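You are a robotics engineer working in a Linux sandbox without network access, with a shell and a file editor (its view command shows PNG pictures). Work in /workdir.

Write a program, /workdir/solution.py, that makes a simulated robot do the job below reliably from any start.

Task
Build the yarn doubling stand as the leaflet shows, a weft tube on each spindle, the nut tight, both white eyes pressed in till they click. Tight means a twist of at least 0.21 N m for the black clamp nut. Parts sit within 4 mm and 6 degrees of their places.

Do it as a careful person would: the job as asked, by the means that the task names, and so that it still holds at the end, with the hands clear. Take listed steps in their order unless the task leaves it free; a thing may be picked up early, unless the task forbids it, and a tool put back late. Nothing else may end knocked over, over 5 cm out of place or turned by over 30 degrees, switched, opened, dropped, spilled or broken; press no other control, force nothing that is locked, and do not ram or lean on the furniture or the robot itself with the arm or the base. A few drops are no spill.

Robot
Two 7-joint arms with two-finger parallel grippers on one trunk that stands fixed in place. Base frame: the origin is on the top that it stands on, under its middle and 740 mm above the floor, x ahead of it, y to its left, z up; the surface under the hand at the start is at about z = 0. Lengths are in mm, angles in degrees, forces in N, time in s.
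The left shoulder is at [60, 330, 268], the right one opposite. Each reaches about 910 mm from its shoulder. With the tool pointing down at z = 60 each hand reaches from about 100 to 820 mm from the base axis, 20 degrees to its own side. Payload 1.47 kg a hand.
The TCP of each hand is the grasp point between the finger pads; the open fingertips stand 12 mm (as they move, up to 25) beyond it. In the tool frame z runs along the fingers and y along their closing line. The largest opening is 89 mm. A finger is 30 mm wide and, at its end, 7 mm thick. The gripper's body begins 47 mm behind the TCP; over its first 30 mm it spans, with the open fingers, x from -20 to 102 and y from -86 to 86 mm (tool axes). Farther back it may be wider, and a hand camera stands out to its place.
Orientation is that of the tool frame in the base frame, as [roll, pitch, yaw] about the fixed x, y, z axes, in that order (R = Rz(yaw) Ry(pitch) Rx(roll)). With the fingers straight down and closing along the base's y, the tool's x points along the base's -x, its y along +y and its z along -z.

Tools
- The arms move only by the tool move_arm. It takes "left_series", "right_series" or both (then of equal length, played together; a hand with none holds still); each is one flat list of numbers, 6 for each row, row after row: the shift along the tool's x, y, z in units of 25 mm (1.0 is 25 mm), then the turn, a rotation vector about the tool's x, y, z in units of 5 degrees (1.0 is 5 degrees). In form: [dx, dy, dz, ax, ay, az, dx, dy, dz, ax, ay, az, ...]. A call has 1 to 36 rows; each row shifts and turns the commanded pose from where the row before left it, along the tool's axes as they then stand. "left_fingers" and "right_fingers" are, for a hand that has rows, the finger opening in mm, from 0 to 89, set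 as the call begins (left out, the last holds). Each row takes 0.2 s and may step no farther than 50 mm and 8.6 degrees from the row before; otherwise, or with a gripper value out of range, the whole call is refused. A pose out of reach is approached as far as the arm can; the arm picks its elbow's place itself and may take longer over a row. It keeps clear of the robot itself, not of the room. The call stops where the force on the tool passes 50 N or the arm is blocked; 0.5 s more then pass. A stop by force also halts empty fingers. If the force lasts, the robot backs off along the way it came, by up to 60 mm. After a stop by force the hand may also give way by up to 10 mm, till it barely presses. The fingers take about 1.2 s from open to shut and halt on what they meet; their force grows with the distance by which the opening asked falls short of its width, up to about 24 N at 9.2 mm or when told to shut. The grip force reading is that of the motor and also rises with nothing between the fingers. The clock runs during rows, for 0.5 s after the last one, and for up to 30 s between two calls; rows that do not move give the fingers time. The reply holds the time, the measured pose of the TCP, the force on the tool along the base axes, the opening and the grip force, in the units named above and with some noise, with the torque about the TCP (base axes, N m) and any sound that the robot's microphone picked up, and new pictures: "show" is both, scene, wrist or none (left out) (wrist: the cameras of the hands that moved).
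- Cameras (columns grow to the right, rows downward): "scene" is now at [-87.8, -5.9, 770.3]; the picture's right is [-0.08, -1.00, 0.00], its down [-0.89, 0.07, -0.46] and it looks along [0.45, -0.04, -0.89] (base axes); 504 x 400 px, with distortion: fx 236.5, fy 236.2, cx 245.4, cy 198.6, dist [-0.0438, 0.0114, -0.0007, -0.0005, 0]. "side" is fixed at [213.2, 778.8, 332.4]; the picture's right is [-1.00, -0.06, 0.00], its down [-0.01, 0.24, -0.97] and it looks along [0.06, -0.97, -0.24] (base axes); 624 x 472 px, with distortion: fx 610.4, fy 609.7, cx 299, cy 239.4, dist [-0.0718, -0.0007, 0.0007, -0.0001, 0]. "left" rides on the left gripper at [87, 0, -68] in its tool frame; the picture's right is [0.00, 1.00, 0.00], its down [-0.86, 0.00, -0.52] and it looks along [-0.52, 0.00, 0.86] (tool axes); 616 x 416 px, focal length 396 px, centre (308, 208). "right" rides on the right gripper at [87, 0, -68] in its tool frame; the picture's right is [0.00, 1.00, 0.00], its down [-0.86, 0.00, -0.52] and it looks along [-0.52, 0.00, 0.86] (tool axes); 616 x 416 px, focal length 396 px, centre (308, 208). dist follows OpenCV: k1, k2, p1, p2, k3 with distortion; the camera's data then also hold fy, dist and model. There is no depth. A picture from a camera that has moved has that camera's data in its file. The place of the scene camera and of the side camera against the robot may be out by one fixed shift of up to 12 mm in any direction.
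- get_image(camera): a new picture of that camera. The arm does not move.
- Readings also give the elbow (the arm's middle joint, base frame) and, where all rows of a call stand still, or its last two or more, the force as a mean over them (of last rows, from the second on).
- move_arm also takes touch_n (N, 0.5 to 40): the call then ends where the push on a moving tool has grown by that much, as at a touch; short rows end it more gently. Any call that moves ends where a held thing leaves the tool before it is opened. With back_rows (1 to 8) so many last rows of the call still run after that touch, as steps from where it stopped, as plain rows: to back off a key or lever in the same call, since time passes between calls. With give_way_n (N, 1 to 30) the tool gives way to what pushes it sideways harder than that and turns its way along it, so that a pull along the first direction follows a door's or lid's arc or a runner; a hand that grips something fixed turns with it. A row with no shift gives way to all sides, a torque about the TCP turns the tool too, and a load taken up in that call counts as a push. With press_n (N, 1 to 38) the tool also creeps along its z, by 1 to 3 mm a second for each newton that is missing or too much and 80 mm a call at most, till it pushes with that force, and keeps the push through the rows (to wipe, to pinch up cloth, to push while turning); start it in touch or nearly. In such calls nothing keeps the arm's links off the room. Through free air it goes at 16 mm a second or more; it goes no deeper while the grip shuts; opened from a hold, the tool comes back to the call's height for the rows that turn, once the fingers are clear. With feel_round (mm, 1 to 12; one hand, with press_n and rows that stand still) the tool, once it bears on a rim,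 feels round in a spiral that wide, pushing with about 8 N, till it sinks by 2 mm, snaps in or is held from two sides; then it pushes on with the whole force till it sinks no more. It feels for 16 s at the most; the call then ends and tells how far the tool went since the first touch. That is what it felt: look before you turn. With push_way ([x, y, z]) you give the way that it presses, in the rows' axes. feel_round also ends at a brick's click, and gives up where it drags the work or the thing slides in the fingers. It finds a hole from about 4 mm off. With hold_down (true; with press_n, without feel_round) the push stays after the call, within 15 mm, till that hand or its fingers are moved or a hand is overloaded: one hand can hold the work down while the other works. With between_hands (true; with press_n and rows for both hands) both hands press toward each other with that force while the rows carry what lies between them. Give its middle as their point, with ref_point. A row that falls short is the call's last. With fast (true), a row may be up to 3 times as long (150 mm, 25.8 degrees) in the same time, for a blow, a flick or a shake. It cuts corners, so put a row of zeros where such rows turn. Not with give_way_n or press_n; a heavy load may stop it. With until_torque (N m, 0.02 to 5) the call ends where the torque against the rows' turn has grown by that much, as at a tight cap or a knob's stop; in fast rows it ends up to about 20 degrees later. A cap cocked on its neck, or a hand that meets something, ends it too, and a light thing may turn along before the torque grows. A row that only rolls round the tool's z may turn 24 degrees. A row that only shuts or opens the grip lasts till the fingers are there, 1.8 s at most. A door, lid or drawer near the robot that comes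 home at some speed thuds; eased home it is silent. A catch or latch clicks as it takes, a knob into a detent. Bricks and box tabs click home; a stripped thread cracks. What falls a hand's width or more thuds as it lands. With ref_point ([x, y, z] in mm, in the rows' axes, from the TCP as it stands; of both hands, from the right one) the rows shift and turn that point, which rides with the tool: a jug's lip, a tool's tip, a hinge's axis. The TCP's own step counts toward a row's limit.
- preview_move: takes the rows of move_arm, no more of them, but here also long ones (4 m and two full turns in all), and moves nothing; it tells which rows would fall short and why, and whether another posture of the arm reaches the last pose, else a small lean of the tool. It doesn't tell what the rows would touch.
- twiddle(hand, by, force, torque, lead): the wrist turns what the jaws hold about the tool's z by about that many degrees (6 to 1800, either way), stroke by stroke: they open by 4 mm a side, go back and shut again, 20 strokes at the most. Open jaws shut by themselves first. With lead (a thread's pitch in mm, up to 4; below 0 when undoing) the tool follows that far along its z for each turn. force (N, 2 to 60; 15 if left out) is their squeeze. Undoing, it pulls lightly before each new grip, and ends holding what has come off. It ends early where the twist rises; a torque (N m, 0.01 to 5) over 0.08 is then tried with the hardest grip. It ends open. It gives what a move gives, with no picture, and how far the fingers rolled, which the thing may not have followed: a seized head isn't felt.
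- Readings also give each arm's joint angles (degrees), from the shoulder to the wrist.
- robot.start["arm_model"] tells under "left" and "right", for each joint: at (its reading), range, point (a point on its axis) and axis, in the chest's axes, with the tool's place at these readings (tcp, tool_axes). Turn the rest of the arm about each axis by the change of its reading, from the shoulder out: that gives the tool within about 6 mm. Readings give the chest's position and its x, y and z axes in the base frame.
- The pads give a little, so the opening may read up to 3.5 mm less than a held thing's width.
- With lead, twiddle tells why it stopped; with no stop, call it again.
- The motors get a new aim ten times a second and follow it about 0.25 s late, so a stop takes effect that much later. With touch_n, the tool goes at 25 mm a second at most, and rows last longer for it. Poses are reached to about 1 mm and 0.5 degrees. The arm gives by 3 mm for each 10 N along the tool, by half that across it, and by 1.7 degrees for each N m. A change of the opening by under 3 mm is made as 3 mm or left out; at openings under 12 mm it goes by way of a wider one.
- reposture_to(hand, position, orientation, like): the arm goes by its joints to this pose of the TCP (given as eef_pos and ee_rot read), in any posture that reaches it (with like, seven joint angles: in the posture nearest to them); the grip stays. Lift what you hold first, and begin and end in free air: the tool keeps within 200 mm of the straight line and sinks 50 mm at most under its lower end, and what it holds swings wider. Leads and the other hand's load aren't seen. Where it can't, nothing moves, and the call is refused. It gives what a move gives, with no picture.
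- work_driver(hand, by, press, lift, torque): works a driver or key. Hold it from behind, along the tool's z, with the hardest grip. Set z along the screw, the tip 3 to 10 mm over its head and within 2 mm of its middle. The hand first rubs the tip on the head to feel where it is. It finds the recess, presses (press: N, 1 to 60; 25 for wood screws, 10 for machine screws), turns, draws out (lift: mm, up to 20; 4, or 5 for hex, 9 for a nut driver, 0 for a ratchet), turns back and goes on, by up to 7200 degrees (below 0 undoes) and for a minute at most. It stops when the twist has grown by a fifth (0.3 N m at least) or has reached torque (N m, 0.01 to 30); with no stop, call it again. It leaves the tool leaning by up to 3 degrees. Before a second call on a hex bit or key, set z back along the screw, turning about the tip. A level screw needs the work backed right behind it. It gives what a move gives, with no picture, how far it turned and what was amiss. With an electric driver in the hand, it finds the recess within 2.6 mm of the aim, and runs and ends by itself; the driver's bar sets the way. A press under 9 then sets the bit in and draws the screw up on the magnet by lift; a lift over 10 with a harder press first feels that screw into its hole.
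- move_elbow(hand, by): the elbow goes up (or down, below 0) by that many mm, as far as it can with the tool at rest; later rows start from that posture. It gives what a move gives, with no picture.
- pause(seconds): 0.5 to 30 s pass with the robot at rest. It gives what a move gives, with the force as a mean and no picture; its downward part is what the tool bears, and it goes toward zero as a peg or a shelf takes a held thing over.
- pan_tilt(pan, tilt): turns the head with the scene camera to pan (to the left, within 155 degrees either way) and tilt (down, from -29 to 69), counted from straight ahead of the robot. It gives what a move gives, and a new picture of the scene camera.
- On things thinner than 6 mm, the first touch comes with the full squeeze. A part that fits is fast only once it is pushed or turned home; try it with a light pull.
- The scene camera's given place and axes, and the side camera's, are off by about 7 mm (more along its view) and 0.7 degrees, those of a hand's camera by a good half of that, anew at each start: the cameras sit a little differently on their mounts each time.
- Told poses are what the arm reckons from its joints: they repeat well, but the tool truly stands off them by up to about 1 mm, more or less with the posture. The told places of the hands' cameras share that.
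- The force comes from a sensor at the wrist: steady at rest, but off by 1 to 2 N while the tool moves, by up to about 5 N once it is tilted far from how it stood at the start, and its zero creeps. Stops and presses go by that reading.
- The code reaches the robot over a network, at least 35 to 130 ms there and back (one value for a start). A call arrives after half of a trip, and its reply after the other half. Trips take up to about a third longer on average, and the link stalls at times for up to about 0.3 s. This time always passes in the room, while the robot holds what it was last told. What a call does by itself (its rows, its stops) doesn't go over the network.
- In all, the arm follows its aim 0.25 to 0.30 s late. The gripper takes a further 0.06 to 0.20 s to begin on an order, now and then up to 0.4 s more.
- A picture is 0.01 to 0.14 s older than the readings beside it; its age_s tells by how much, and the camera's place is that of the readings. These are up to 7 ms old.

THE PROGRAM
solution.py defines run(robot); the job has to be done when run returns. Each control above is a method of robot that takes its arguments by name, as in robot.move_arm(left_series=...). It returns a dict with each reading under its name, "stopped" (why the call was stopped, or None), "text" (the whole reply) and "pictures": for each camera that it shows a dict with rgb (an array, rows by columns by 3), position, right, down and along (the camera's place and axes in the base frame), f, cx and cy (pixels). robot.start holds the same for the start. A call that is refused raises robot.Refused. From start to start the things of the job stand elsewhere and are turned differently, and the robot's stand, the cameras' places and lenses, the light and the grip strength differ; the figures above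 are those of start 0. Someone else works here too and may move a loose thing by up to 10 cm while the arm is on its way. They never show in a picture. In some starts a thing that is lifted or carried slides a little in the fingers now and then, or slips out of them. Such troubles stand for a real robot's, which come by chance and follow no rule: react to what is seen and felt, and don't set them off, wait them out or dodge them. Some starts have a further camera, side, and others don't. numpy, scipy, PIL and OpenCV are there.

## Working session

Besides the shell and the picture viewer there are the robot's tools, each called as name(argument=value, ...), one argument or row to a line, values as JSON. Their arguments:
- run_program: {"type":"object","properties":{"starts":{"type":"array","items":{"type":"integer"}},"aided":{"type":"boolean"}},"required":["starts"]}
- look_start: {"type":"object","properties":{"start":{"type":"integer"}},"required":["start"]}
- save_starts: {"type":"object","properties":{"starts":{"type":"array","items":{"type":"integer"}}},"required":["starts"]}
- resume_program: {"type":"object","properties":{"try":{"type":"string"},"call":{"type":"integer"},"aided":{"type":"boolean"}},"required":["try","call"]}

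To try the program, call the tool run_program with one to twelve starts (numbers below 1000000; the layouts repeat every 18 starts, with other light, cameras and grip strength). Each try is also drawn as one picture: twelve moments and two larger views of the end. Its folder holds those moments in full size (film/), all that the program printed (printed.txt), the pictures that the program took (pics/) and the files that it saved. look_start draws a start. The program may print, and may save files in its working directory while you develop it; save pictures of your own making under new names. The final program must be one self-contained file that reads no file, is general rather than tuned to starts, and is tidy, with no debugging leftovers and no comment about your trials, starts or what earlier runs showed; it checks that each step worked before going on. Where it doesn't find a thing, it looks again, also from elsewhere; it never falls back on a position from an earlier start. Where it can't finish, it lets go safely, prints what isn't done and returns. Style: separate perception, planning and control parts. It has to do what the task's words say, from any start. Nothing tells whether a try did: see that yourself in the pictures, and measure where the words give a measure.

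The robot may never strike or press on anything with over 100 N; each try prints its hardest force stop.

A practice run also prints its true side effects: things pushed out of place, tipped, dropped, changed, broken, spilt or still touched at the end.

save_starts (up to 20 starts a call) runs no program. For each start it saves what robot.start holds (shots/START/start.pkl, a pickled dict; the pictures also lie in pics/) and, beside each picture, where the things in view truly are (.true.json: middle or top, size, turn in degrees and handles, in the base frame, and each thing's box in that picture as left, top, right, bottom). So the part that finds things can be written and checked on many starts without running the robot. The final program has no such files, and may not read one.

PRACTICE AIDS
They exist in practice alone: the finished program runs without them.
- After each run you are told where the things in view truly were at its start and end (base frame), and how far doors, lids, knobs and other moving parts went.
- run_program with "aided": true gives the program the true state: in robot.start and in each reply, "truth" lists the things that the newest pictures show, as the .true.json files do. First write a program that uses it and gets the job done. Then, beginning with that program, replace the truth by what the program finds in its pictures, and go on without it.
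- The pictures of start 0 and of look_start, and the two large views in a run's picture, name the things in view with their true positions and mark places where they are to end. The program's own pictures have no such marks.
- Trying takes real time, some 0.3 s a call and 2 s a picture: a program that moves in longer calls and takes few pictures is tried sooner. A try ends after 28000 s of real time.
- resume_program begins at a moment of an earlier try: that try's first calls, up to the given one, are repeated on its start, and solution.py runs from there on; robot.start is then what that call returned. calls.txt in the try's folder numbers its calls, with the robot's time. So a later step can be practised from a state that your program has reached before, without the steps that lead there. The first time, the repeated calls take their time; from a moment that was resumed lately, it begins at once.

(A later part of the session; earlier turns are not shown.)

run_program(
  starts=[0],
  aided=true,
)

```text
start 0: the program ran to its end; ended at 35 s after 34 calls; force stops 0; side effects: none; picture: runs/003_start0/film.png
truly, at the start (base frame, mm): dark oak block middle [248.0, -116.0, 17.0], turned 12.0 degrees; steel spindle middle [333.0, 286.0, 68.0], turned -91.0 degrees; orange weft tube middle [391.0, 290.0, 41.0], turned -69.0 degrees; steel spindle middle [332.0, 206.0, 68.0], turned -91.0 degrees; purple weft tube middle [366.0, 147.0, 41.0], turned -106.0 degrees; square post middle [385.0, -370.0, 109.0], turned -90.0 degrees; guide bar middle [310.0, -275.0, 14.0], turned 0.0 degrees; black clamp nut middle [274.0, -326.0, 14.0], turned 88.0 degrees; white thread eye middle [370.0, -324.0, 16.0], turned 98.0 degrees; white thread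 eye middle [198.0, -357.0, 16.0], turned -56.0 degrees; doubling stand leaflet middle [553.0, -90.0, 133.0], turned -90.0 degrees; fittings board middle [310.0, -330.0, 13.0], turned -90.0 degrees; weft board middle [288.0, 247.0, 14.0], turned -91.0 degrees
truly, at the end (base frame, mm): dark oak block middle [248.0, -116.0, 17.0], turned 12.0 degrees; steel spindle middle [333.0, 286.0, 68.0], turned -91.0 degrees; orange weft tube middle [391.0, 290.0, 41.0], turned -69.0 degrees; steel spindle middle [332.0, 206.0, 68.0], turned -91.0 degrees; purple weft tube middle [366.0, 147.0, 41.0], turned -106.0 degrees; square post middle [385.0, -370.0, 109.0], turned -90.0 degrees; guide bar middle [310.0, -275.0, 14.0], turned 0.0 degrees; black clamp nut middle [274.0, -326.0, 14.0], turned 88.0 degrees; white thread eye middle [370.0, -324.0, 16.0], turned 98.0 degrees; white thread eye middle [198.0, -357.0, 16.0], turned -56.0 degrees; fittings board middle [310.0, -330.0, 13.0], turned -90.0 degrees; weft board middle [288.0, 247.0, 14.0], turned -91.0 degrees; doubling stand leaflet middle [553.0, -90.0, 133.0], turned -90.0 degrees; blue towel middle [240.0, 516.0, 26.0], its own corners [[184.0, 430.0, 9.0], [217.0, 485.0, 1.0], [275.0, 600.0, 1.0], [180.0, 480.0, 14.0]], 16% lying open
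. ] -> [ 521.2 -200.1  271.7] [179.9, 25.1, -180.0] F [-0.1, 0.1, -0.1] w 88.8 None [82.6, -29.7, -56.7, 131.4, -47.2, 50.4, -129.1]
right go [519.8 -90.  271. ] -> [519.7 -89.3 271. ] [179.9, 25.0, -179.9] F [-0.5, 0.2, -0.2] w 88.8 None [94.5, -12.4, -59.4, 123.3, -34.3, 46.4, -125.9]
right go [519.8  20.  271. ] -> [520.   19.6 270.2] [180.0, 24.9, -179.9] F [0.0, -0.1, -0.2] w 88.8 None [99.5, 12.2, -61.3, 109.9, -7.4, 45.1, -135.2]
right go [479.8  20.  206. ] -> [479.6  19.6 206.2] [-179.7, 24.9, -179.9] F [0.0, 0.0, -0.2] w 88.8 None [103.9, 10.1, -61.2, 121.7, -14.5, 36.3, -125.2]
right go [479.8 -90.  206. ] -> [479.6 -89.7 206. ] [179.9, 25.2, 180.0] F [-0.2, 0.1, -0.4] w 88.8 None [100.2, -17.5, -63.8, 134.6, -48.1, 41.4, -111.6]
right go [ 479.8 -200.   206. ] -> [ 480.  -200.1  205.8] [-179.9, 24.8, -180.0] F [-0.1, 0.2, -0.5] w 88.8 None [83.1, -35.0, -59.2, 143.2, -59.3, 46.8, -117.8]
right go [ 449.8 -190.   161. ] -> [ 449.8 -189.4  161.2] [179.7, 25.2, 179.8] F [-0.1, 0.3, -0.1] w 88.8 None [81.2, -31.9, -59.4, 150.6, -65.1, 39.4, -109.5]
right go [449.8 -20.  161. ] -> [449.4 -19.6 160.8] [-180.0, 24.9, 179.8] F [-0.4, 0.2, -0.3] w 88.8 None [108.5, 2.0, -66.2, 134.2, -30.8, 29.8, -112.3]
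right go [ 330. -200.  330.] -> [ 331.1 -200.7  330.4] [179.9, 0.5, -179.6] F [0.0, 0.0, -0.5] w 88.8 None [89.4, -52.6, -39.0, 129.4, -30.4, 94.9, -120.3]
right go [ 287.4 -330.   318.4] -> [ 286.9 -329.8  319.7] [-179.8, -20.3, 179.6] F [-0.6, 0.3, -0.4] w 88.8 None [80.8, -61.9, -46.5, 126.1, -25.3, 116.4, -130.4]
right go [ 274.8 -116.   264.1] -> [ 273.8 -116.1  262.9] [-179.7, -20.1, -179.7] F [-0.1, -0.2, 0.0] w 88.8 None [103.3, -39.8, -53.4, 130.3, -13.8, 87.5, -118.0]
right go [ 257.4 -116.    94.4] -> [ 257.6 -115.    95.4] [179.8, -0.1, 179.8] F [-0.1, 0.1, -0.2] w 88.8 None [95.4, -32.8, -52.8, 160.8, -36.2, 46.6, -105.6]
right go [ 250. -330.  150.] -> [ 249.1 -330.6  149.1] [179.7, 0.2, 179.7] F [-0.1, 0.0, -0.3] w 88.8 None [49.4, -83.3, -45.6, 170.0, -45.2, 90.0, -137.5]
right go [ 234.3 -340.    79. ] -> [ 236.5 -338.7   88.4] [180.0, -0.3, -179.9] F [-0.4, 0.2, -0.3] w 88.8 None [40.0, -84.0, -58.5, 178.4, -58.2, 85.0, -141.6]
right go [ 284.3 -326.    79. ] -> [ 284.4 -326.2   78.8] [-179.8, 0.2, -179.9] F [-0.2, -0.1, -0.2] w 88.8 None [55.8, -70.9, -67.1, 170.6, -64.7, 74.8, -133.2]
left go [311.3 230.  298.8] -> [310.9 229.9 298. ] [179.9, -19.8, -179.9] F [0.3, -0.2, 0.1] w 88.8 None [24.8, -24.8, -6.7, 127.6, 3.5, 95.8, -160.9]
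```

```bash
cd /workdir; ls -R runs/003_start0 | head -70; head -c 5500 runs/003_start0/printed.txt | tail -c 2800; head -5 runs/003_start0/calls.txt | cut -c1-400; cat > mont.py <<'E'
import sys,numpy as np,cv2
# mont.py out cols scale rot files...
out,cols,sc,rot=sys.argv[1],int(sys.argv[2]),float(sys.argv[3]),int(sys.argv[4])
ims=[cv2.imread(f) for f in sys.argv[5:]]
if rot: ims=[i[::-1,::-1].copy() for i in ims]
ims=[cv2.resize(i,None,fx=sc,fy=sc,interpolation=cv2.INTER_CUBIC if sc>1 else cv2.INTER_AREA) for i in ims]
h=max(i.shape[0] for i in ims);w=max(i.shape[1] for i in ims)
M=np.zeros((h*((len(ims)+cols-1)//cols),w*cols,3),np.uint8)
for k,(i,f) in enumerate(zip(ims,sys.argv[5:])):
    cv2.putText(i,f.split('/')[-1][:-4],(2,10),0,0.35,(0,255,255),1)
    M[k//cols*h:k//cols*h+i.shape[0],k%cols*w:k%cols*w+i.shape[1]]=i
cv2.imwrite(out,M)
E
f=(runs/003_start0/pics/*right.png); echo ${f[@]}
```

```text
runs/003_start0:
calls.txt
film
film.png
pics
printed.txt
solution.py

runs/003_start0/film:
00_0s.png
01_6s.png
02_6s.png
03_11s.png
04_11s.png
05_17s.png
06_17s.png
07_23s.png
08_23s.png
09_30s.png
10_30s.png
11_35s.png

runs/003_start0/pics:
000_left.json
000_left.png
000_right.json
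000_right.png
000_scene.json
000_scene.png
000_side.json
000_side.png
005_right.json
005_right.png
007_right.json
007_right.png
009_right.json
009_right.png
012_right.json
012_right.png
014_right.json
014_right.png
016_right.json
016_right.png
018_right.json
018_right.png
021_right.json
021_right.png
023_right.json
023_right.png
027_right.json
027_right.png
029_right.json
029_right.png
031_right.json
031_right.png
035_right.json
035_right.png
037_right.json
037_right.png
039_left.json
039_left.png
 [81.7, -48.5, -35.8, 130.1, -26.1, 91.7, -124.8]
right go [368.6 -90.  292. ] -> [367.2 -89.7 290.9] [-179.7, 24.6, 180.0] F [-0.5, 0.3, -0.2] w 88.8 None [83.6, -35.6, -29.4, 139.2, -42.0, 64.6, -106.9]
taken
dict_keys(['stopped', 'text', 'taken', 'truth', 'pictures'])
right go [ 519.8 -200.   271. ] -> [ 521.2 -200.1  271.7] [179.9, 25.1, -180.0] F [-0.1, 0.1, -0.1] w 88.8 None [82.6, -29.7, -56.7, 131.4, -47.2, 50.4, -129.1]
right go [519.8 -90.  271. ] -> [519.7 -89.3 271. ] [179.9, 25.0, -179.9] F [-0.5, 0.2, -0.2] w 88.8 None [94.5, -12.4, -59.4, 123.3, -34.3, 46.4, -125.9]
right go [519.8  20.  271. ] -> [520.   19.6 270.2] [180.0, 24.9, -179.9] F [0.0, -0.1, -0.2] w 88.8 None [99.5, 12.2, -61.3, 109.9, -7.4, 45.1, -135.2]
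right go [479.8  20.  206. ] -> [479.6  19.6 206.2] [-179.7, 24.9, -179.9] F [0.0, 0.0, -0.2] w 88.8 None [103.9, 10.1, -61.2, 121.7, -14.5, 36.3, -125.2]
right go [479.8 -90.  206. ] -> [479.6 -89.7 206. ] [179.9, 25.2, 180.0] F [-0.2, 0.1, -0.4] w 88.8 None [100.2, -17.5, -63.8, 134.6, -48.1, 41.4, -111.6]
right go [ 479.8 -200.   206. ] -> [ 480.  -200.1  205.8] [-179.9, 24.8, -180.0] F [-0.1, 0.2, -0.5] w 88.8 None [83.1, -35.0, -59.2, 143.2, -59.3, 46.8, -117.8]
right go [ 449.8 -190.   161. ] -> [ 449.8 -189.4  161.2] [179.7, 25.2, 179.8] F [-0.1, 0.3, -0.1] w 88.8 None [81.2, -31.9, -59.4, 150.6, -65.1, 39.4, -109.5]
right go [449.8 -20.  161. ] -> [449.4 -19.6 160.8] [-180.0, 24.9, 179.8] F [-0.4, 0.2, -0.3] w 88.8 None [108.5, 2.0, -66.2, 134.2, -30.8, 29.8, -112.3]
right go [ 330. -200.  330.] -> [ 331.1 -200.7  330.4] [179.9, 0.5, -179.6] F [0.0, 0.0, -0.5] w 88.8 None [89.4, -52.6, -39.0, 129.4, -30.4, 94.9, -120.3]
right go [ 287.4 -330.   318.4] -> [ 286.9 -329.8  319.7] [-179.8, -20.3, 179.6] F [-0.6, 0.3, -0.4] w 88.8 None [80.8, -61.9, -46.5, 126.1, -25.3, 116.4, -130.4]
right go [ 274.8 -116.   264.1] -> [ 273.8 -116.1  262.9] [-179.7, -20.1, -179.7] F [-0.1, -0.2, 0.0] w 88.8 None [103.3, -39.8, -53.4, 130.3, -13.8, 87.5, -118.0]
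right go [ 257.4 -116.    94.4] -> [ 257.6 -115.    95.4] [179.8, -0.1, 179.8] F [-0.1, 0.1, -0.2] w 88.8 None [95.4, -32.8, -52.8, 160.8, -36.2, 46.6, -105.6]
right go [ 250. -330.  150.] -> [ 249.1 -330.6  149.1] [179.7, 0.2, 179.7] F [-0.1, 0.0, -0.3] w 88.8 None [49.4, -83.3, -45.6, 170.0, -45.2, 90.0, -137.5]
right go [ 234.3 -340.    79. ] -> [ 236.5 -338.7   88.4] [180.0, -0.3, -179.9] F [-0.4, 0.2, -0.3] w 88.8 None [40.0, -84.0, -58.5, 178.4, -58.2, 85.0, -141.6]
right go [ 284.3 -326.    79. ] -> [ 284.4 -326.2   78.8] [-179.8, 0.2, -179.9] F [-0.2, -0.1, -0.2] w 88.8 None [55.8, -70.9, -67.1, 170.6, -64.7, 74.8, -133.2]
left go [311.3 230.  298.8] -> [310.9 229.9 298. ] [179.9, -19.8, -179.9] F [0.3, -0.2, 0.1] w 88.8 None [24.8, -24.8, -6.7, 127.6, 3.5, 95.8, -160.9]
1 2.5 s move_arm
2 3.9 s move_arm
3 5.7 s move_arm
4 5.7 s get_image
5 7.7 s move_arm
runs/003_start0/pics/000_right.png runs/003_start0/pics/005_right.png runs/003_start0/pics/007_right.png runs/003_start0/pics/009_right.png runs/003_start0/pics/012_right.png runs/003_start0/pics/014_right.png runs/003_start0/pics/016_right.png runs/003_start0/pics/018_right.png runs/003_start0/pics/021_right.png runs/003_start0/pics/023_right.png runs/003_start0/pics/027_right.png runs/003_start0/pics/029_right.png runs/003_start0/pics/031_right.png runs/003_start0/pics/035_right.png runs/003_start0/pics/037_right.png
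```

```bash
cd /workdir; f=(runs/003_start0/pics/*right.png); python3 mont.py pics/a.png 3 1 1 ${f[1]} ${f[4]} ${f[3]} ${f[2]} ${f[@]:5:5}; python3 mont.py pics/b.png 3 1 1 ${f[@]:10:5} runs/003_start0/pics/039_left.png
```

```text
(no output)
```

View /workdir/pics/a.png

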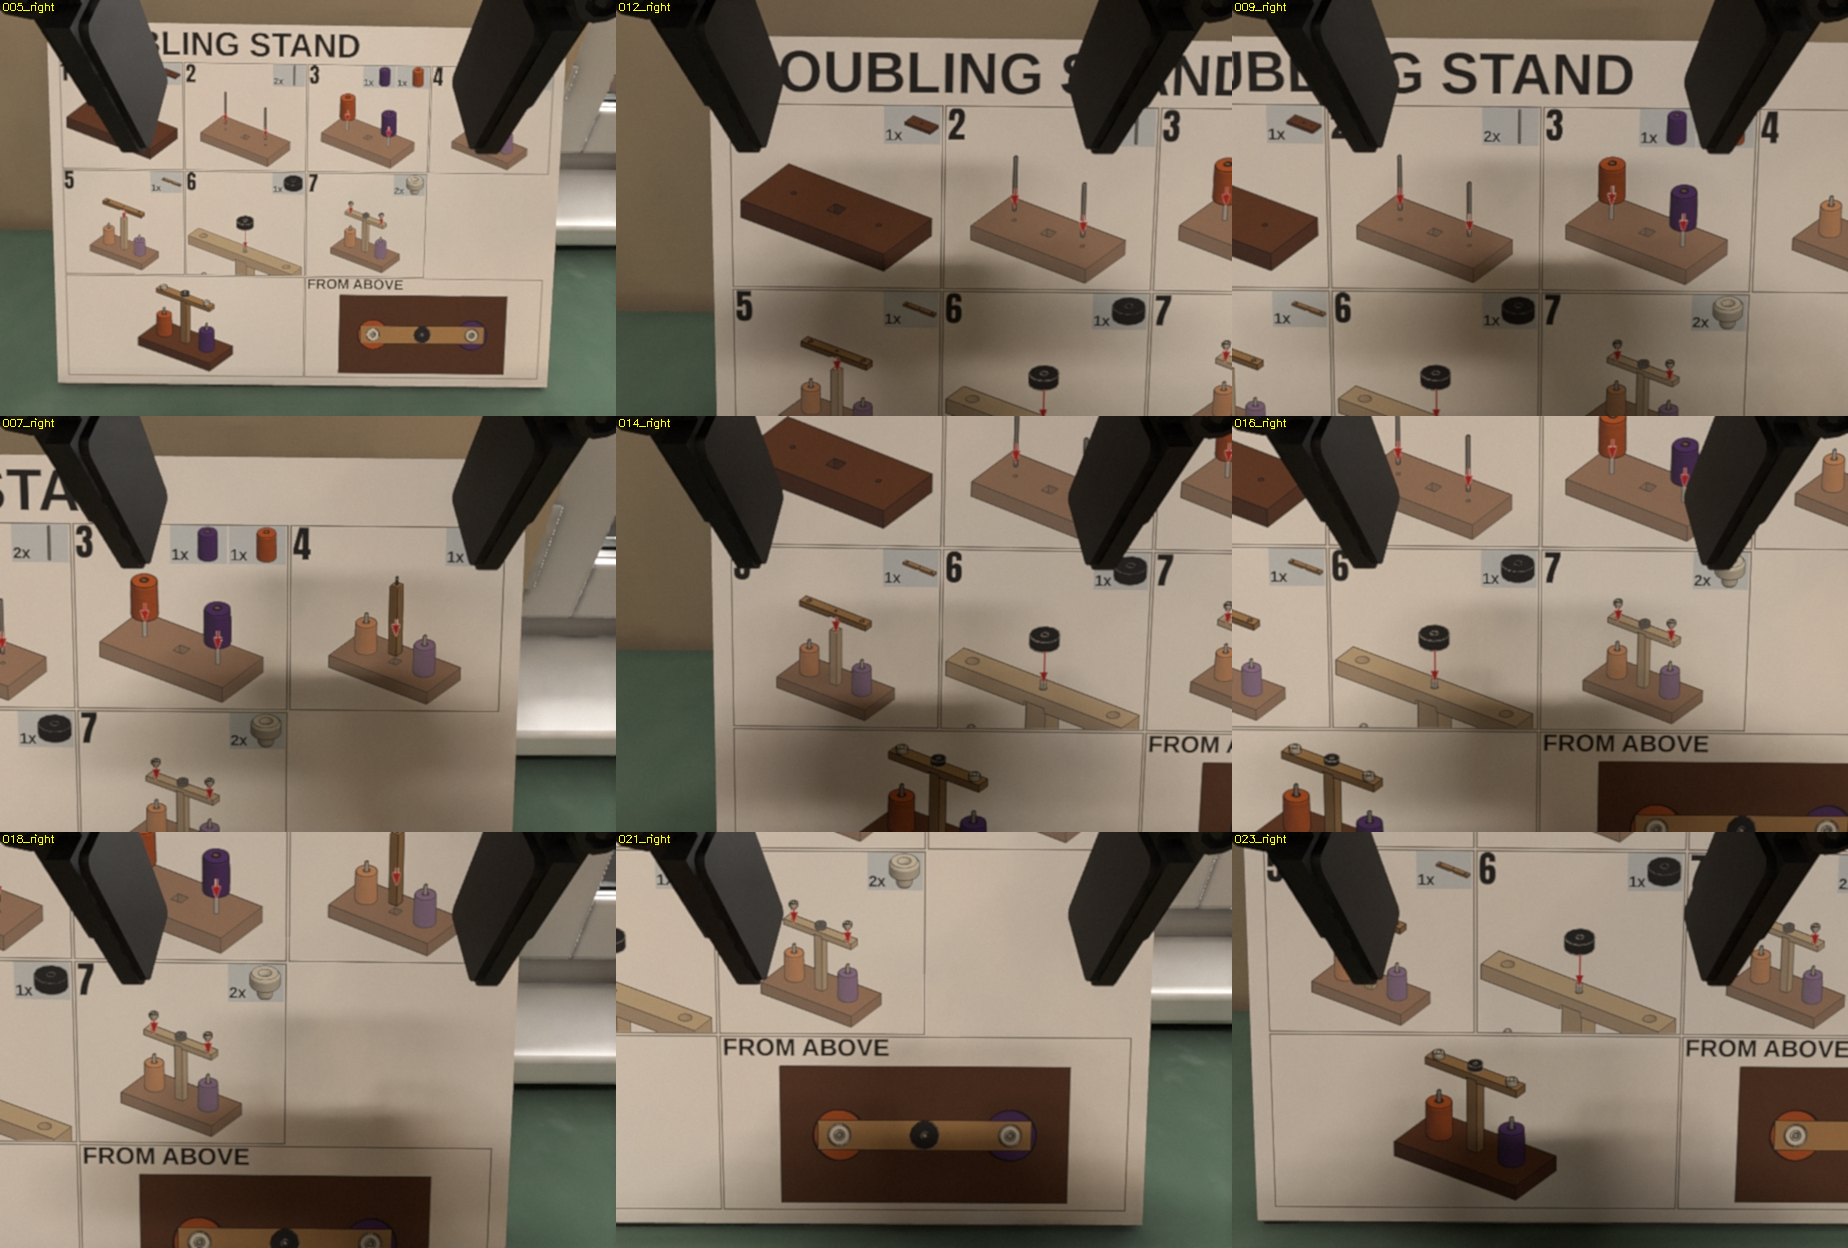

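View /workdir/pics/b.png

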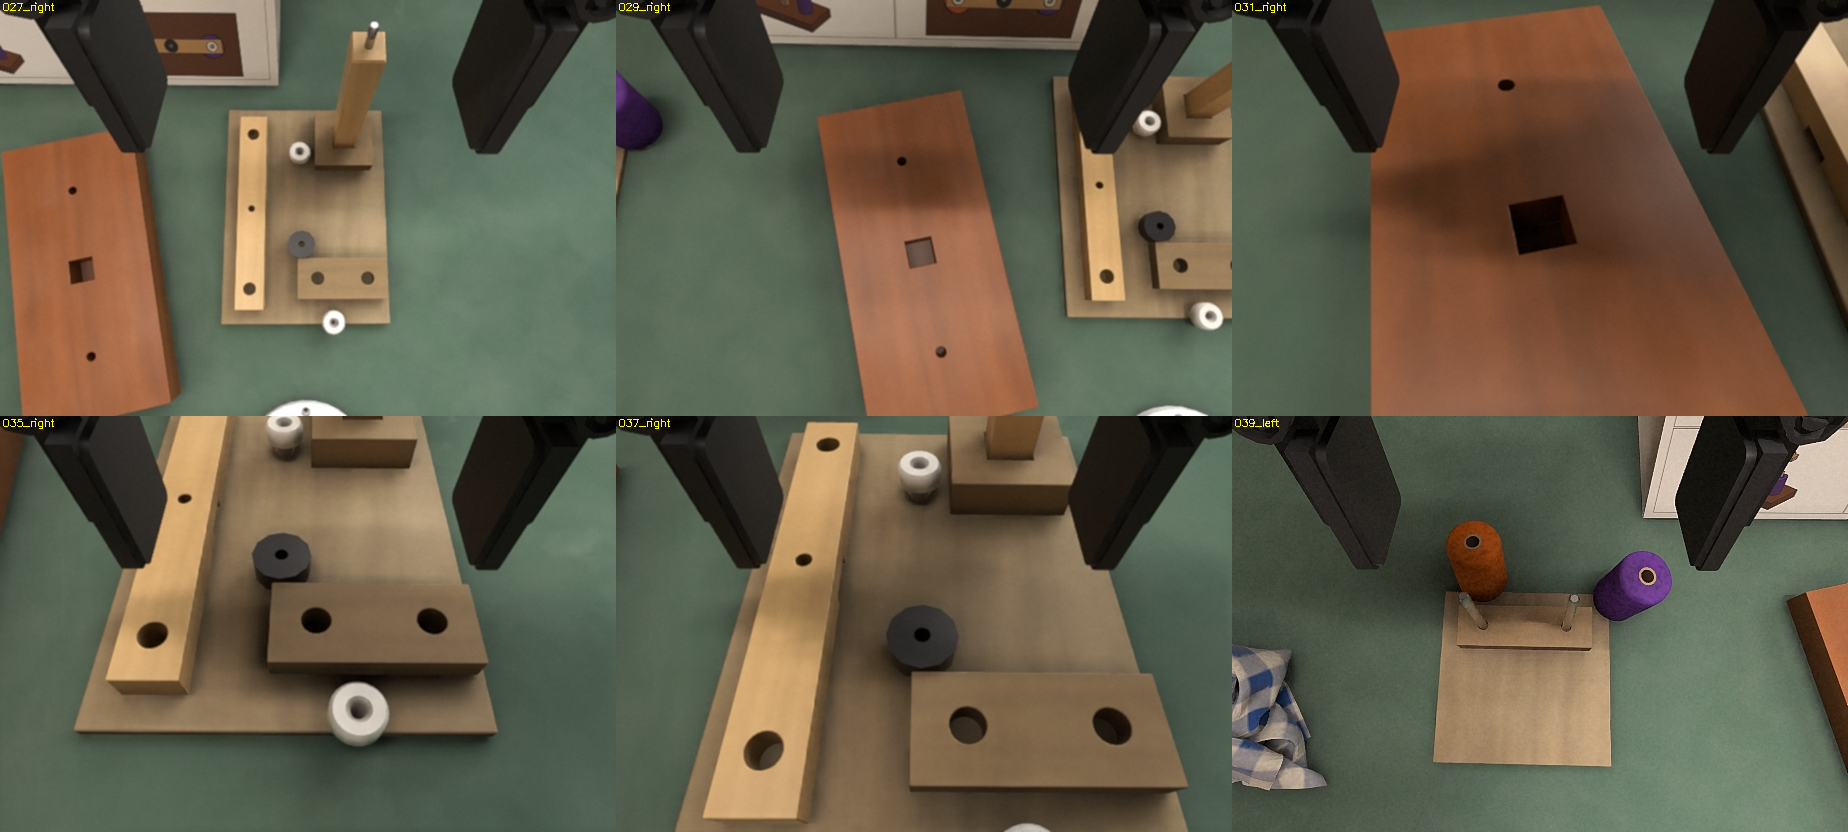

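View /workdir/runs/003_start0/film.png

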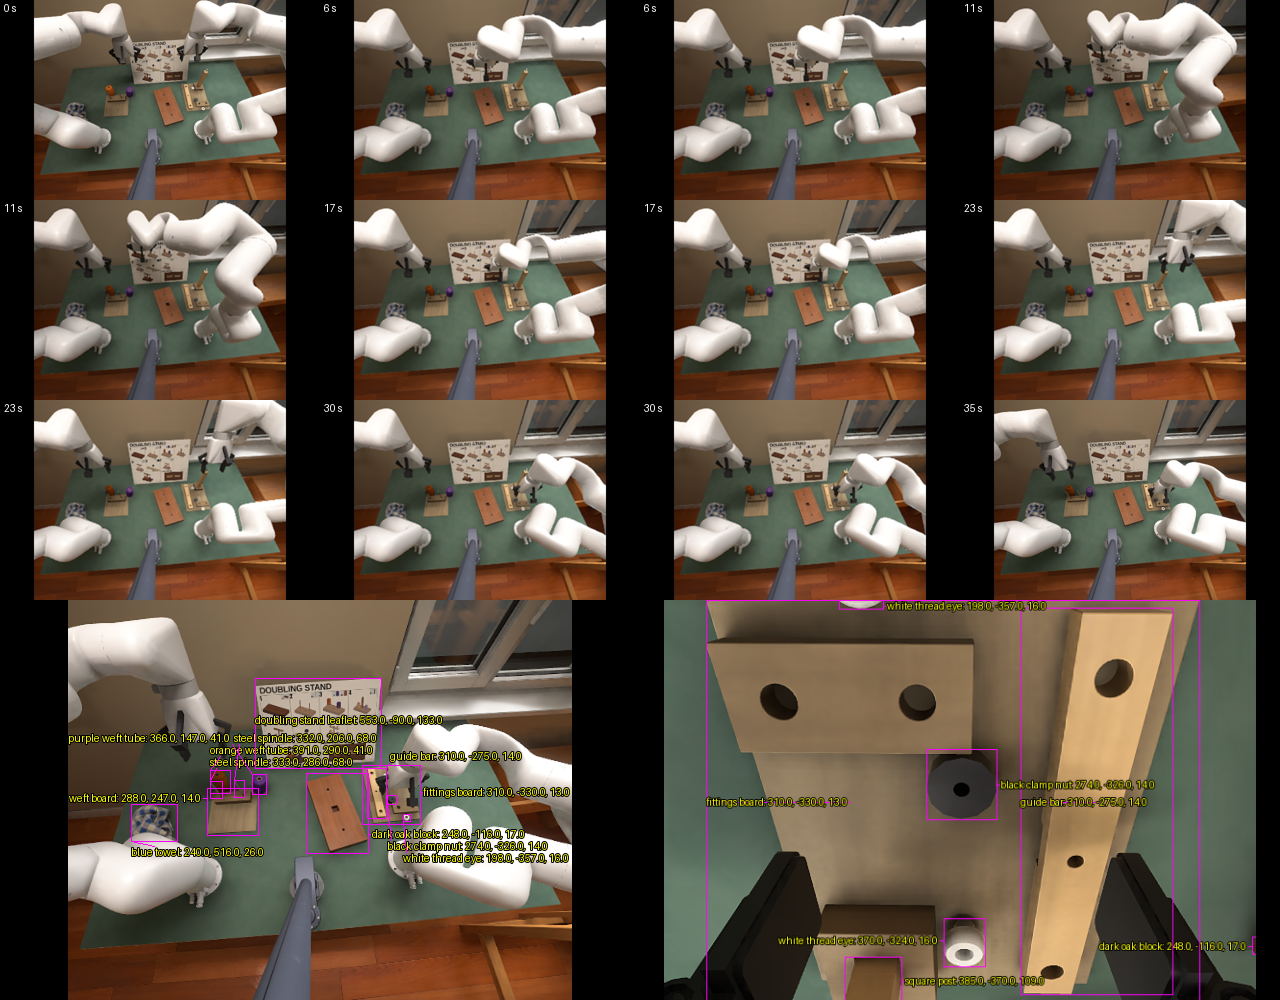

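```bash
cd /workdir; cat > lib0.py <<'E'
import numpy as np, time, pickle
from scipy.spatial.transform import Rotation as Rot
np.set_printoptions(suppress=True,precision=2,linewidth=200)
_f=open('log.txt','w')
def log(*a): print(*a,file=_f,flush=True)
def rpy(a): return Rot.from_euler('xyz',a,degrees=True).as_matrix()
def Rz(a): return Rot.from_euler('z',a,degrees=True).as_matrix()
def Ry(a): return Rot.from_euler('y',a,degrees=True).as_matrix()
def Rx(a): return Rot.from_euler('x',a,degrees=True).as_matrix()
DOWN=np.diag([-1.,1,-1])
class Arm:
    def __init__(s,robot,side):
        s.r=robot;s.side=side;s.last=robot.start;s.cp=s.p;s.cR=s.R
    @property
    def p(s): return np.array(s.last[s.side+'_eef_pos'],float)
    @property
    def R(s): return rpy(s.last[s.side+'_ee_rot'])
    def rows(s,p,R,step=40,ang=8):
        p0,R0=s.cp,s.cR
        rv=Rot.from_matrix(R0.T@R).as_rotvec(degrees=True)
        n=int(max(1,np.ceil(np.linalg.norm(p-p0)/step),np.ceil(np.linalg.norm(rv)/ang)))
        out=[];Rc=R0
        for i in range(n):
            out.append(list(Rc.T@(p-p0)/n/25)+list(rv/n/5))
            Rc=Rc@Rot.from_rotvec(rv/n,degrees=True).as_matrix()
        return out
    def call(s,rows,fingers=None,**k):
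        k[s.side+'_series']=[float(x) for r in rows for x in r]
        if fingers is not None:k[s.side+'_fingers']=fingers
        t=time.time()
        s.last=o=s.r.move_arm(**k)
        for r in rows:
            s.cp=s.cp+s.cR@np.array(r[:3])*25; s.cR=s.cR@Rot.from_rotvec(np.array(r[3:])*5,degrees=True).as_matrix()
        log(s.side,len(rows),'%.1f'%(time.time()-t),o['time_s'],'cmd',s.cp,'err',s.p-s.cp,Rot.from_matrix(s.R@s.cR.T).as_rotvec(degrees=True),'F',o[s.side+'_ft_force'],'w',o[s.side+'_width'],o['stopped'],o[s.side+'_joint angles'])
        if o['stopped']: s.cp=s.p
        return s.last
    def go(s,p,R=None,step=40,ang=8,pad=0,**k):
        p=np.array(p,float)
        if R is None:R=s.cR
        rows=s.rows(p,R,step,ang)+[[0]*6]*pad
        while rows:
            o=s.call(rows[:36],**k);rows=rows[36:]
            if o['stopped']:break
        return o
    def still(s,n=1,**k): return s.call([[0]*6]*n,**k)
    def look(s,target,R,dist):
        along=R@np.array([-0.517,0,0.856])
        cam=np.array(target)-along*dist
        s.go(cam-R@np.array([87,0,-68.]),R,pad=2)
        return s.r.get_image(camera=s.side)
E
cat lib0.py > solution.py; cat >> solution.py <<'E'
def run(robot):
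    L=Arm(robot,'left');Rr=Arm(robot,'right')
    L.go([300,230,330],DOWN); L.still(); L.still(); L.still(3)
    L.go([300.5,230,330]);L.go([301,230,330]);L.go([301.3,230.3,330]);L.go([301,230,330]);L.go([300,230,330])
    L.go([190,120,300],Rz(-90)@DOWN)
    for w in (89,60,40,22,8,0):
        L.go([190,120,35],fingers=w,pad=3)
        o=L.go([190,120,5],step=1.5,touch_n=3)
        L.still(3)
    log(o['text']); log(o.keys()); log(o['truth'][:2] if isinstance(o['truth'],list) else o['truth'])
    L.go([190,120,300],fingers=89)
    L.go([300,150,330],DOWN)
    # hands facing
    Rr.go([330,-200,350],DOWN)
    o=robot.preview_move(right_series=[8,-5,13,0,0,0]); log(o['text'],o.keys())
    o=robot.preview_move(right_series=[0,0,0,0,0,30]); log(o['text'])
    o=robot.preview_move(right_series=[0,0,0,0,0,-30]); log(o['text'])
    Rr.go([330,-60,150],DOWN)
    RL=Rz(-90)@Ry(-55)@DOWN
    L.go([330,200,330],RL)
    for w in (89,40,0):
        Rr.still(1,fingers=w)
        L.look([330,-60,200],RL,330)
    Rr.go([330,-60,150],Rz(90)@DOWN)
    for w in (0,25,55,89):
        Rr.still(1,fingers=w)
        t=time.time();robot.get_image(camera='left');log('pic',time.time()-t)
        robot.get_image(camera='right')
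    Rr.go([330,-60,120],DOWN,fingers=30)
    L.look([330,-60,280],RL,420)
    L.look([330,-60,120],Rz(-90)@Ry(-50)@DOWN,190)
E
```

```text
(no output)
```

run_program(
  starts=[2],
  aided=true,
)

```text
start 2: the program ran to its end; ended at 82 s after 63 calls; force stops 0; side effects: none; picture: runs/004_start2/film.png
truly, at the start (base frame, mm): dark oak block middle [353.0, 49.0, 17.0], turned -165.0 degrees; steel spindle middle [382.0, 305.0, 68.0], turned -94.0 degrees; orange weft tube middle [419.0, 364.0, 41.0], turned 52.0 degrees; steel spindle middle [377.0, 225.0, 68.0], turned -94.0 degrees; purple weft tube middle [318.0, 225.0, 44.0], turned 42.0 degrees; square post middle [435.0, -320.0, 109.0], turned -90.0 degrees; guide bar middle [360.0, -225.0, 14.0], turned 0.0 degrees; black clamp nut middle [380.0, -270.0, 14.0], turned 18.0 degrees; white thread eye middle [258.0, -305.0, 16.0], turned 178.0 degrees; white thread eye middle [250.0, -343.0, 16.0], turned 162.0 degrees; fittings board middle [360.0, -280.0, 13.0], turned -90.0 degrees; weft board middle [335.0, 268.0, 14.0], turned -94.0 degrees; doubling stand leaflet middle [610.0, 0.0, 133.0], turned -90.0 degrees
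truly, at the end (base frame, mm): dark oak block middle [272.0, 35.0, 17.0], turned -165.0 degrees; steel spindle middle [382.0, 305.0, 68.0], turned -94.0 degrees; orange weft tube middle [419.0, 364.0, 41.0], turned 52.0 degrees; steel spindle middle [377.0, 225.0, 68.0], turned -94.0 degrees; purple weft tube middle [318.0, 225.0, 44.0], turned 42.0 degrees; square post middle [435.0, -320.0, 109.0], turned -90.0 degrees; guide bar middle [360.0, -225.0, 14.0], turned 0.0 degrees; black clamp nut middle [380.0, -270.0, 14.0], turned 18.0 degrees; white thread eye middle [258.0, -305.0, 16.0], turned 178.0 degrees; white thread eye middle [250.0, -343.0, 16.0], turned 162.0 degrees; fittings board middle [360.0, -280.0, 13.0], turned -90.0 degrees; doubling stand leaflet middle [610.0, 0.0, 133.0], turned -90.0 degrees; weft board middle [335.0, 268.0, 14.0], turned -94.0 degrees
```

```bash
cd /workdir; d=$(ls -d runs/*|tail -1); ls $d; cut -c1-420 $d/log.txt; python3 mont.py pics/a.png 3 1 1 $(ls $d/pics/*left.png|tail -9)
```

```text
calls.txt
film
film.png
log.txt
pics
printed.txt
solution.py
left 3 0.9 1.2 cmd [300. 230. 330.] err [-0.4  0.6 -0.1] [ 0.1 -0.1  0. ] F [-0.2, -0.5, 0.1] w 88.8 None [36.2, -44.1, -8.8, 136.3, -6.2, 87.4, -149.9]
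left 1 0.5 2.1 cmd [300. 230. 330.] err [ 0.3  0.5 -0.2] [ 0.1  0.1 -0. ] F [-0.1, -0.2, -0.4] w 88.8 None [36.3, -43.7, -8.9, 136.0, -6.2, 87.5, -150.0]
left 1 0.5 2.9 cmd [300. 230. 330.] err [ 0.3  0.5 -0.2] [ 0.1  0.1 -0. ] F [0.0, -0.1, -0.3] w 88.8 None [36.3, -43.7, -8.9, 136.0, -6.2, 87.5, -150.0]
left 3 0.7 4.2 cmd [300. 230. 330.] err [ 0.3  0.5 -0.2] [ 0.1  0.1 -0. ] F [-0.1, -0.2, -0.3] w 88.8 None [36.3, -43.8, -8.9, 136.0, -6.2, 87.5, -150.0]
left 1 0.6 5.0 cmd [300.5 230.  330. ] err [-0.2  0.5 -0.2] [ 0.1  0.1 -0. ] F [0.0, -0.2, -0.4] w 88.8 None [36.3, -43.7, -8.9, 136.0, -6.2, 87.5, -150.0]
left 1 0.8 5.8 cmd [301. 230. 330.] err [0.3 0.5 0. ] [ 0.1  0.1 -0. ] F [-0.1, -0.1, -0.2] w 88.8 None [36.3, -43.5, -9.0, 135.9, -6.2, 87.4, -150.0]
left 1 0.8 6.7 cmd [301.3 230.3 330. ] err [-0.1  0.2  0. ] [ 0.1  0.1 -0. ] F [-0.1, 0.0, -0.1] w 88.8 None [36.3, -43.6, -9.0, 135.9, -6.2, 87.4, -150.0]
left 1 0.5 7.5 cmd [301. 230. 330.] err [0.2 0.5 0. ] [ 0.1  0.1 -0. ] F [-0.2, 0.0, -0.4] w 88.8 None [36.3, -43.6, -9.0, 135.9, -6.2, 87.4, -150.0]
left 1 0.8 8.3 cmd [300. 230. 330.] err [ 0.2  0.6 -0.2] [ 0.1  0.1 -0. ] F [-0.1, 0.0, -0.2] w 88.8 None [36.3, -43.8, -8.9, 136.1, -6.2, 87.5, -150.0]
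left 12 2.1 11.4 cmd [190. 120. 300.] err [ 0.3 -0.5 -0.7] [-0.1 -0.2  0. ] F [0.0, 0.0, -0.2] w 88.8 None [115.1, -61.5, -33.2, 140.9, -29.1, 95.4, -175.2]
left 10 2.1 14.0 cmd [190. 120.  35.] err [-0.4  0.2 -0.6] [ 0.  -0.1 -0. ] F [-0.2, 0.0, -0.2] w 88.8 None [123.9, -70.9, -84.0, 166.6, -79.7, 72.8, -160.0]
left 21 2.7 18.2 cmd [190. 120.   5.] err [-0.1 -0.6  7. ] [ 0.  -0.1 -0. ] F [0.0, -0.4, -0.2] w 88.8 stopped in row 18 (left hand): the force on the tool changed by as much as was asked; the commanded pose now lies on the row's line, as far along as the tool got [126.4, -69.2, -90.5, 166.1, -85.4, 69.8, -158.3]
left 3 1.3 19.5 cmd [189.9 119.4  12. ] err [-0.1  0.   0. ] [ 0.  -0.1 -0. ] F [-0.1, -0.4, -0.2] w 88.8 None [126.4, -69.3, -90.5, 166.2, -85.4, 69.8, -158.3]
left 4 1.0 20.9 cmd [190. 120.  35.] err [ 0.   1.1 -0.5] [ 0.  -0.1 -0. ] F [-0.2, -0.3, -0.4] w 60.0 None [123.4, -69.9, -83.7, 166.8, -79.2, 71.9, -160.4]
left 20 1.6 23.8 cmd [190. 120.   5.] err [ 0.   0.3 15.9] [ 0.  -0.1 -0. ] F [0.4, -0.5, 0.1] w 60.0 stopped in row 11 (left hand): the force on the tool changed by as much as was asked; the commanded pose now lies on the row's line, as far along as the tool got [125.1, -68.7, -87.8, 166.5, -82.7, 69.9, -159.3]
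left 3 1.3 25.0 cmd [190.  120.3  20.9] err [-0.3  0.   0. ] [ 0. -0. -0.] F [0.2, -0.1, -0.1] w 60.0 None [125.1, -68.8, -87.8, 166.5, -82.7, 69.9, -159.3]
left 4 0.9 26.4 cmd [190. 120.  35.] err [-0.3  0.5 -0.3] [ 0. -0. -0.] F [-0.1, -0.1, -0.5] w 40.1 None [123.6, -69.2, -83.6, 166.7, -78.9, 71.3, -160.4]
left 20 1.3 28.9 cmd [190. 120.   5.] err [ 0.   0.3 18.9] [ 0. -0. -0.] F [0.1, -0.4, -0.1] w 40.1 stopped in row 9 (left hand): the force on the tool changed by as much as was asked; the commanded pose now lies on the row's line, as far along as the tool got [124.8, -68.3, -86.8, 166.5, -81.6, 69.7, -159.5]
left 3 1.0 30.2 cmd [190.  120.3  23.9] err [-0.2  0.1  0. ] [ 0. -0. -0.] F [0.3, -0.3, -0.3] w 40.1 None [124.7, -68.3, -86.8, 166.6, -81.7, 69.7, -159.6]
left 4 0.8 31.6 cmd [190. 120.  35.] err [-0.1  0.1 -0.3] [ 0. -0. -0.] F [-0.1, -0.1, -0.6] w 22.1 None [123.5, -68.7, -83.5, 166.7, -78.7, 70.8, -160.4]
left 20 1.3 33.9 cmd [190. 120.   5.] err [-0.1  0.3 20. ] [ 0. -0. -0.] F [-0.1, -0.2, -0.2] w 22.1 stopped in row 9 (left hand): the force on the tool changed by as much as was asked; the commanded pose now lies on the row's line, as far along as the tool got [124.6, -67.9, -86.4, 166.5, -81.2, 69.4, -159.7]
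left 3 0.9 35.2 cmd [189.9 120.3  25. ] err [-0.1  0.1  0. ] [ 0. -0. -0.] F [-0.2, 0.2, -0.1] w 22.1 None [124.6, -67.9, -86.4, 166.6, -81.2, 69.4, -159.7]
left 4 1.0 36.6 cmd [190. 120.  35.] err [-0.4  0.3 -0.2] [ 0. -0. -0.] F [-0.1, 0.0, -0.5] w 7.9 None [123.5, -68.2, -83.5, 166.7, -78.5, 70.3, -160.5]
left 20 1.7 39.0 cmd [190. 120.   5.] err [ 0.  -0.7 19.8] [ 0. -0. -0.] F [0.0, -0.3, 0.0] w 7.9 stopped in row 9 (left hand): the force on the tool changed by as much as was asked; the commanded pose now lies on the row's line, as far along as the tool got [124.9, -67.3, -86.4, 166.4, -81.0, 68.8, -159.6]
left 3 1.0 40.2 cmd [190.  119.3  24.8] err [-0.1  0.1  0. ] [ 0. -0. -0.] F [0.1, -0.1, 0.0] w 7.9 None [124.9, -67.3, -86.4, 166.4, -81.0, 68.8, -159.6]
left 4 0.8 41.7 cmd [190. 120.  35.] err [-0.2  1.1 -0.4] [ 0. -0. -0.] F [-0.1, -0.1, -0.7] w 0.0 None [123.2, -67.8, -83.4, 166.8, -78.3, 70.0, -160.8]
left 20 1.3 44.1 cmd [190. 120.   5.] err [ 0.  -0.2 19. ] [ 0.1 -0.  -0. ] F [0.2, -0.4, -0.1] w 0.0 stopped in row 9 (left hand): the force on the tool changed by as much as was asked; the commanded pose now lies on the row's line, as far along as the tool got [124.8, -66.8, -86.5, 166.4, -81.0, 68.3, -159.8]
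left 3 1.0 45.4 cmd [190.  119.8  24. ] err [-0.1  0.1  0. ] [ 0. -0. -0.] F [0.3, -0.1, -0.2] w 0.0 None [124.8, -66.8, -86.5, 166.5, -81.0, 68.3, -159.8]
time_s: 44.1
left_eef_pos: [190.0, 119.8, 24.0]
left_ee_rot: [180.0, -0.1, 90.0]
left_ft_force: [0.2, -0.4, -0.1]
left_ft_torque: [0.03, 0.04, 0.0]
left_width: 0.0
left_grip_force: 22.6
left_joint angles: [124.8, -66.8, -86.5, 166.4, -81.0, 68.3, -159.8]
left_elbow: [255.8, 520.3, 385.9]
right_eef_pos: [423.6, -186.5, 289.6]
right_ee_rot: [-179.9, 0.0, -179.9]
right_ft_force: [-0.1, -0.3, 0.1]
right_ft_torque: [0.03, -0.01, 0.0]
right_width: 88.8
right_grip_force: 0.0
right_joint angles: [81.3, -28.4, -49.1, 123.2, -21.7, 77.2, -139.2]
right_elbow: [83.1, -443.8, 542.0]
left joints allow a turn about the tool's z of: [10.0, -360.0]
chest position: [-0.1, 0.0, 268.0]
chest axes: [[1.0, 0.0, 0.0], [0.0, 1.0, 0.0], [0.0, 0.0, 1.0]]
head pan, tilt: [-3.9, 57.8]
stopped in row 9 (left hand): the force on the tool changed by as much as was asked; the commanded pose now lies on the row's line, as far along as the tool got
dict_keys(['stopped', 'text', 'time_s', 'left_eef_pos', 'left_ee_rot', 'left_ft_force', 'left_ft_torque', 'left_width', 'left_grip_force', 'left_joint angles', 'left_elbow', 'right_eef_pos', 'right_ee_rot', 'right_ft_force', 'right_ft_torque', 'right_width', 'right_grip_force', 'right_joint angles', 'right_elbow', "left joints allow a turn about the tool's z of", 'chest position', 'chest axes', 'head pan, tilt', 'sto
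[{'name': 'dark oak block', 'centre': [272.0, 35.0, 17.0], 'size': [270.0, 130.0, 34.0], 'yaw': -165.0, 'tilt': 0, 'foot_top_z': [0.0, 34.0]}, {'name': 'steel spindle', 'centre': [382.0, 305.0, 68.0], 'size': [8.0, 8.0, 120.0], 'yaw': -94.0, 'tilt': 0, 'foot_top_z': [8.0, 128.0]}]
left 7 1.6 47.4 cmd [190. 120. 300.] err [-0.4  0.4 -0.2] [-0.1  0.1  0.1] F [0.2, 0.1, -0.4] w 88.8 None [131.5, -72.1, -37.6, 139.2, -36.9, 104.9, -162.8]
left 12 1.6 50.5 cmd [300. 150. 330.] err [ 0.5  0.2 -0.4] [0.1 0.1 0.2] F [-0.1, -0.3, -0.2] w 88.8 None [104.9, -54.8, -40.7, 128.7, -32.4, 97.2, -105.7]
right 3 1.3 51.7 cmd [ 330. -200.  350.] err [ 0.1 -0.4 -0.2] [ 0.  -0.3  0.1] F [0.0, 0.2, -0.2] w 88.8 None [74.2, -43.6, -31.1, 127.0, -21.0, 91.9, -130.2]
right hand would fall short: row 1 (row 1: the arm would meet the robot's body; short by 156.0 mm and 0.0 degrees; no clear posture reaches the last pose from here) dict_keys(['stopped', 'text', 'right hand would fall short', 'truth', 'pictures'])
every row is in reach
right hand would fall short: row 1 (row 1: the arm would meet the robot's body; short by 0.0 mm and 36.0 degrees; another posture of the arm reaches the last pose)
right 7 1.2 54.0 cmd [330. -60. 150.] err [ 0.1 -1.  -0.6] [-0.3  0.1  0.1] F [-0.5, -0.7, -0.3] w 88.8 None [86.6, -13.7, -41.0, 141.7, -12.0, 49.7, -125.8]
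left 13 1.7 56.8 cmd [330. 200. 330.] err [ -5.4 -11.1   0.7] [ 8.39  8.26 15.82] F [-0.9, 0.6, -1.6] w 88.8 None [101.9, -115.7, -42.2, 149.4, -54.2, 89.7, -175.6]
right 1 0.9 57.8 cmd [330. -60. 150.] err [ 0.7  0.1 -0.6] [-0.1 -0.   0.1] F [-0.1, -0.4, -0.1] w 88.8 None [86.6, -13.8, -41.0, 141.8, -11.9, 49.4, -125.8]
left 5 0.5 58.6 cmd [330.   163.65 254.53] err [-6.4  21.55 67.77] [ 8.43  8.4  16.34] F [-0.9, 0.8, -1.8] w 88.8 None [101.2, -116.5, -43.5, 150.9, -55.4, 89.2, -175.1]
right 1 0.9 60.4 cmd [330. -60. 150.] err [ 0.6  0.  -0.6] [-0.1 -0.   0.1] F [-0.2, -0.3, 0.0] w 40.1 None [86.6, -13.8, -41.0, 141.8, -11.9, 49.3, -125.8]
left 3 0.6 61.6 cmd [330.   163.65 254.53] err [-6.5  21.85 68.17] [ 8.43  8.4  16.34] F [-0.8, 0.7, -1.9] w 88.8 None [101.2, -116.5, -43.4, 150.9, -55.4, 89.3, -175.1]
right 1 1.1 63.3 cmd [330. -60. 150.] err [ 0.6  0.  -0.7] [-0.1 -0.   0.1] F [-0.3, -0.7, 0.0] w 0.0 None [86.6, -13.8, -41.0, 141.8, -11.9, 49.3, -125.8]
left 3 1.0 64.6 cmd [330.   163.65 254.53] err [-6.5  21.95 68.17] [ 8.43  8.4  16.34] F [-0.9, 0.6, -1.9] w 88.8 None [101.1, -116.5, -43.4, 150.9, -55.4, 89.3, -175.1]
right 12 2.3 67.7 cmd [330. -60. 150.] err [ 0.3  0.2 -0.8] [ 0.1 -0.1 -0.1] F [-0.1, -0.8, 0.2] w 0.0 None [136.3, -72.7, -72.8, 136.0, -65.9, 88.9, -175.2]
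right 1 0.5 68.5 cmd [330. -60. 150.] err [ 0.5  0.  -0.4] [ 0.1 -0.1 -0.1] F [-0.6, -0.3, -0.4] w 0.0 None [136.2, -72.6, -72.7, 136.0, -65.8, 88.8, -175.3]
pic 0.7829053401947021
right 1 0.8 70.2 cmd [330. -60. 150.] err [ 0.4  0.  -0.4] [ 0.1 -0.1 -0.1] F [-0.6, -0.4, -0.3] w 24.7 None [136.2, -72.5, -72.7, 136.0, -65.8, 88.8, -175.3]
pic 0.5700054168701172
right 1 1.0 71.8 cmd [330. -60. 150.] err [ 0.4  0.  -0.4] [ 0.1 -0.1 -0.1] F [-0.5, -0.3, -0.4] w 54.7 None [136.2, -72.5, -72.7, 136.0, -65.8, 88.8, -175.3]
pic 0.5774798393249512
right 1 0.9 73.7 cmd [330. -60. 150.] err [ 0.4 -0.1 -0.5] [ 0.1 -0.1 -0.1] F [-0.6, -0.2, -0.1] w 88.8 None [136.2, -72.5, -72.7, 136.0, -65.8, 88.8, -175.3]
pic 0.7631971836090088
right 12 1.9 76.9 cmd [330. -60. 120.] err [-0.2  0.1 -0.7] [-0.2 -0.1 -0.1] F [-0.5, -0.5, 0.1] w 30.5 None [133.0, -59.1, -79.2, 138.8, -61.5, 73.9, -89.3]
left 6 1.0 78.7 cmd [330.   253.44 340.6 ] err [-16.5    5.56  81.6 ] [ 8.43  8.4  16.34] F [-1.1, 0.6, -1.9] w 88.8 None [105.9, -107.0, -26.1, 132.9, -42.0, 100.3, -175.3]
left 10 1.4 81.5 cmd [330.    19.72 172.23] err [17.8  38.88 45.77] [ 8.75  8.63 16.47] F [-0.9, 0.6, -1.6] w 88.8 None [110.7, -100.5, -70.3, 152.9, -78.8, 67.6, -166.4]
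```

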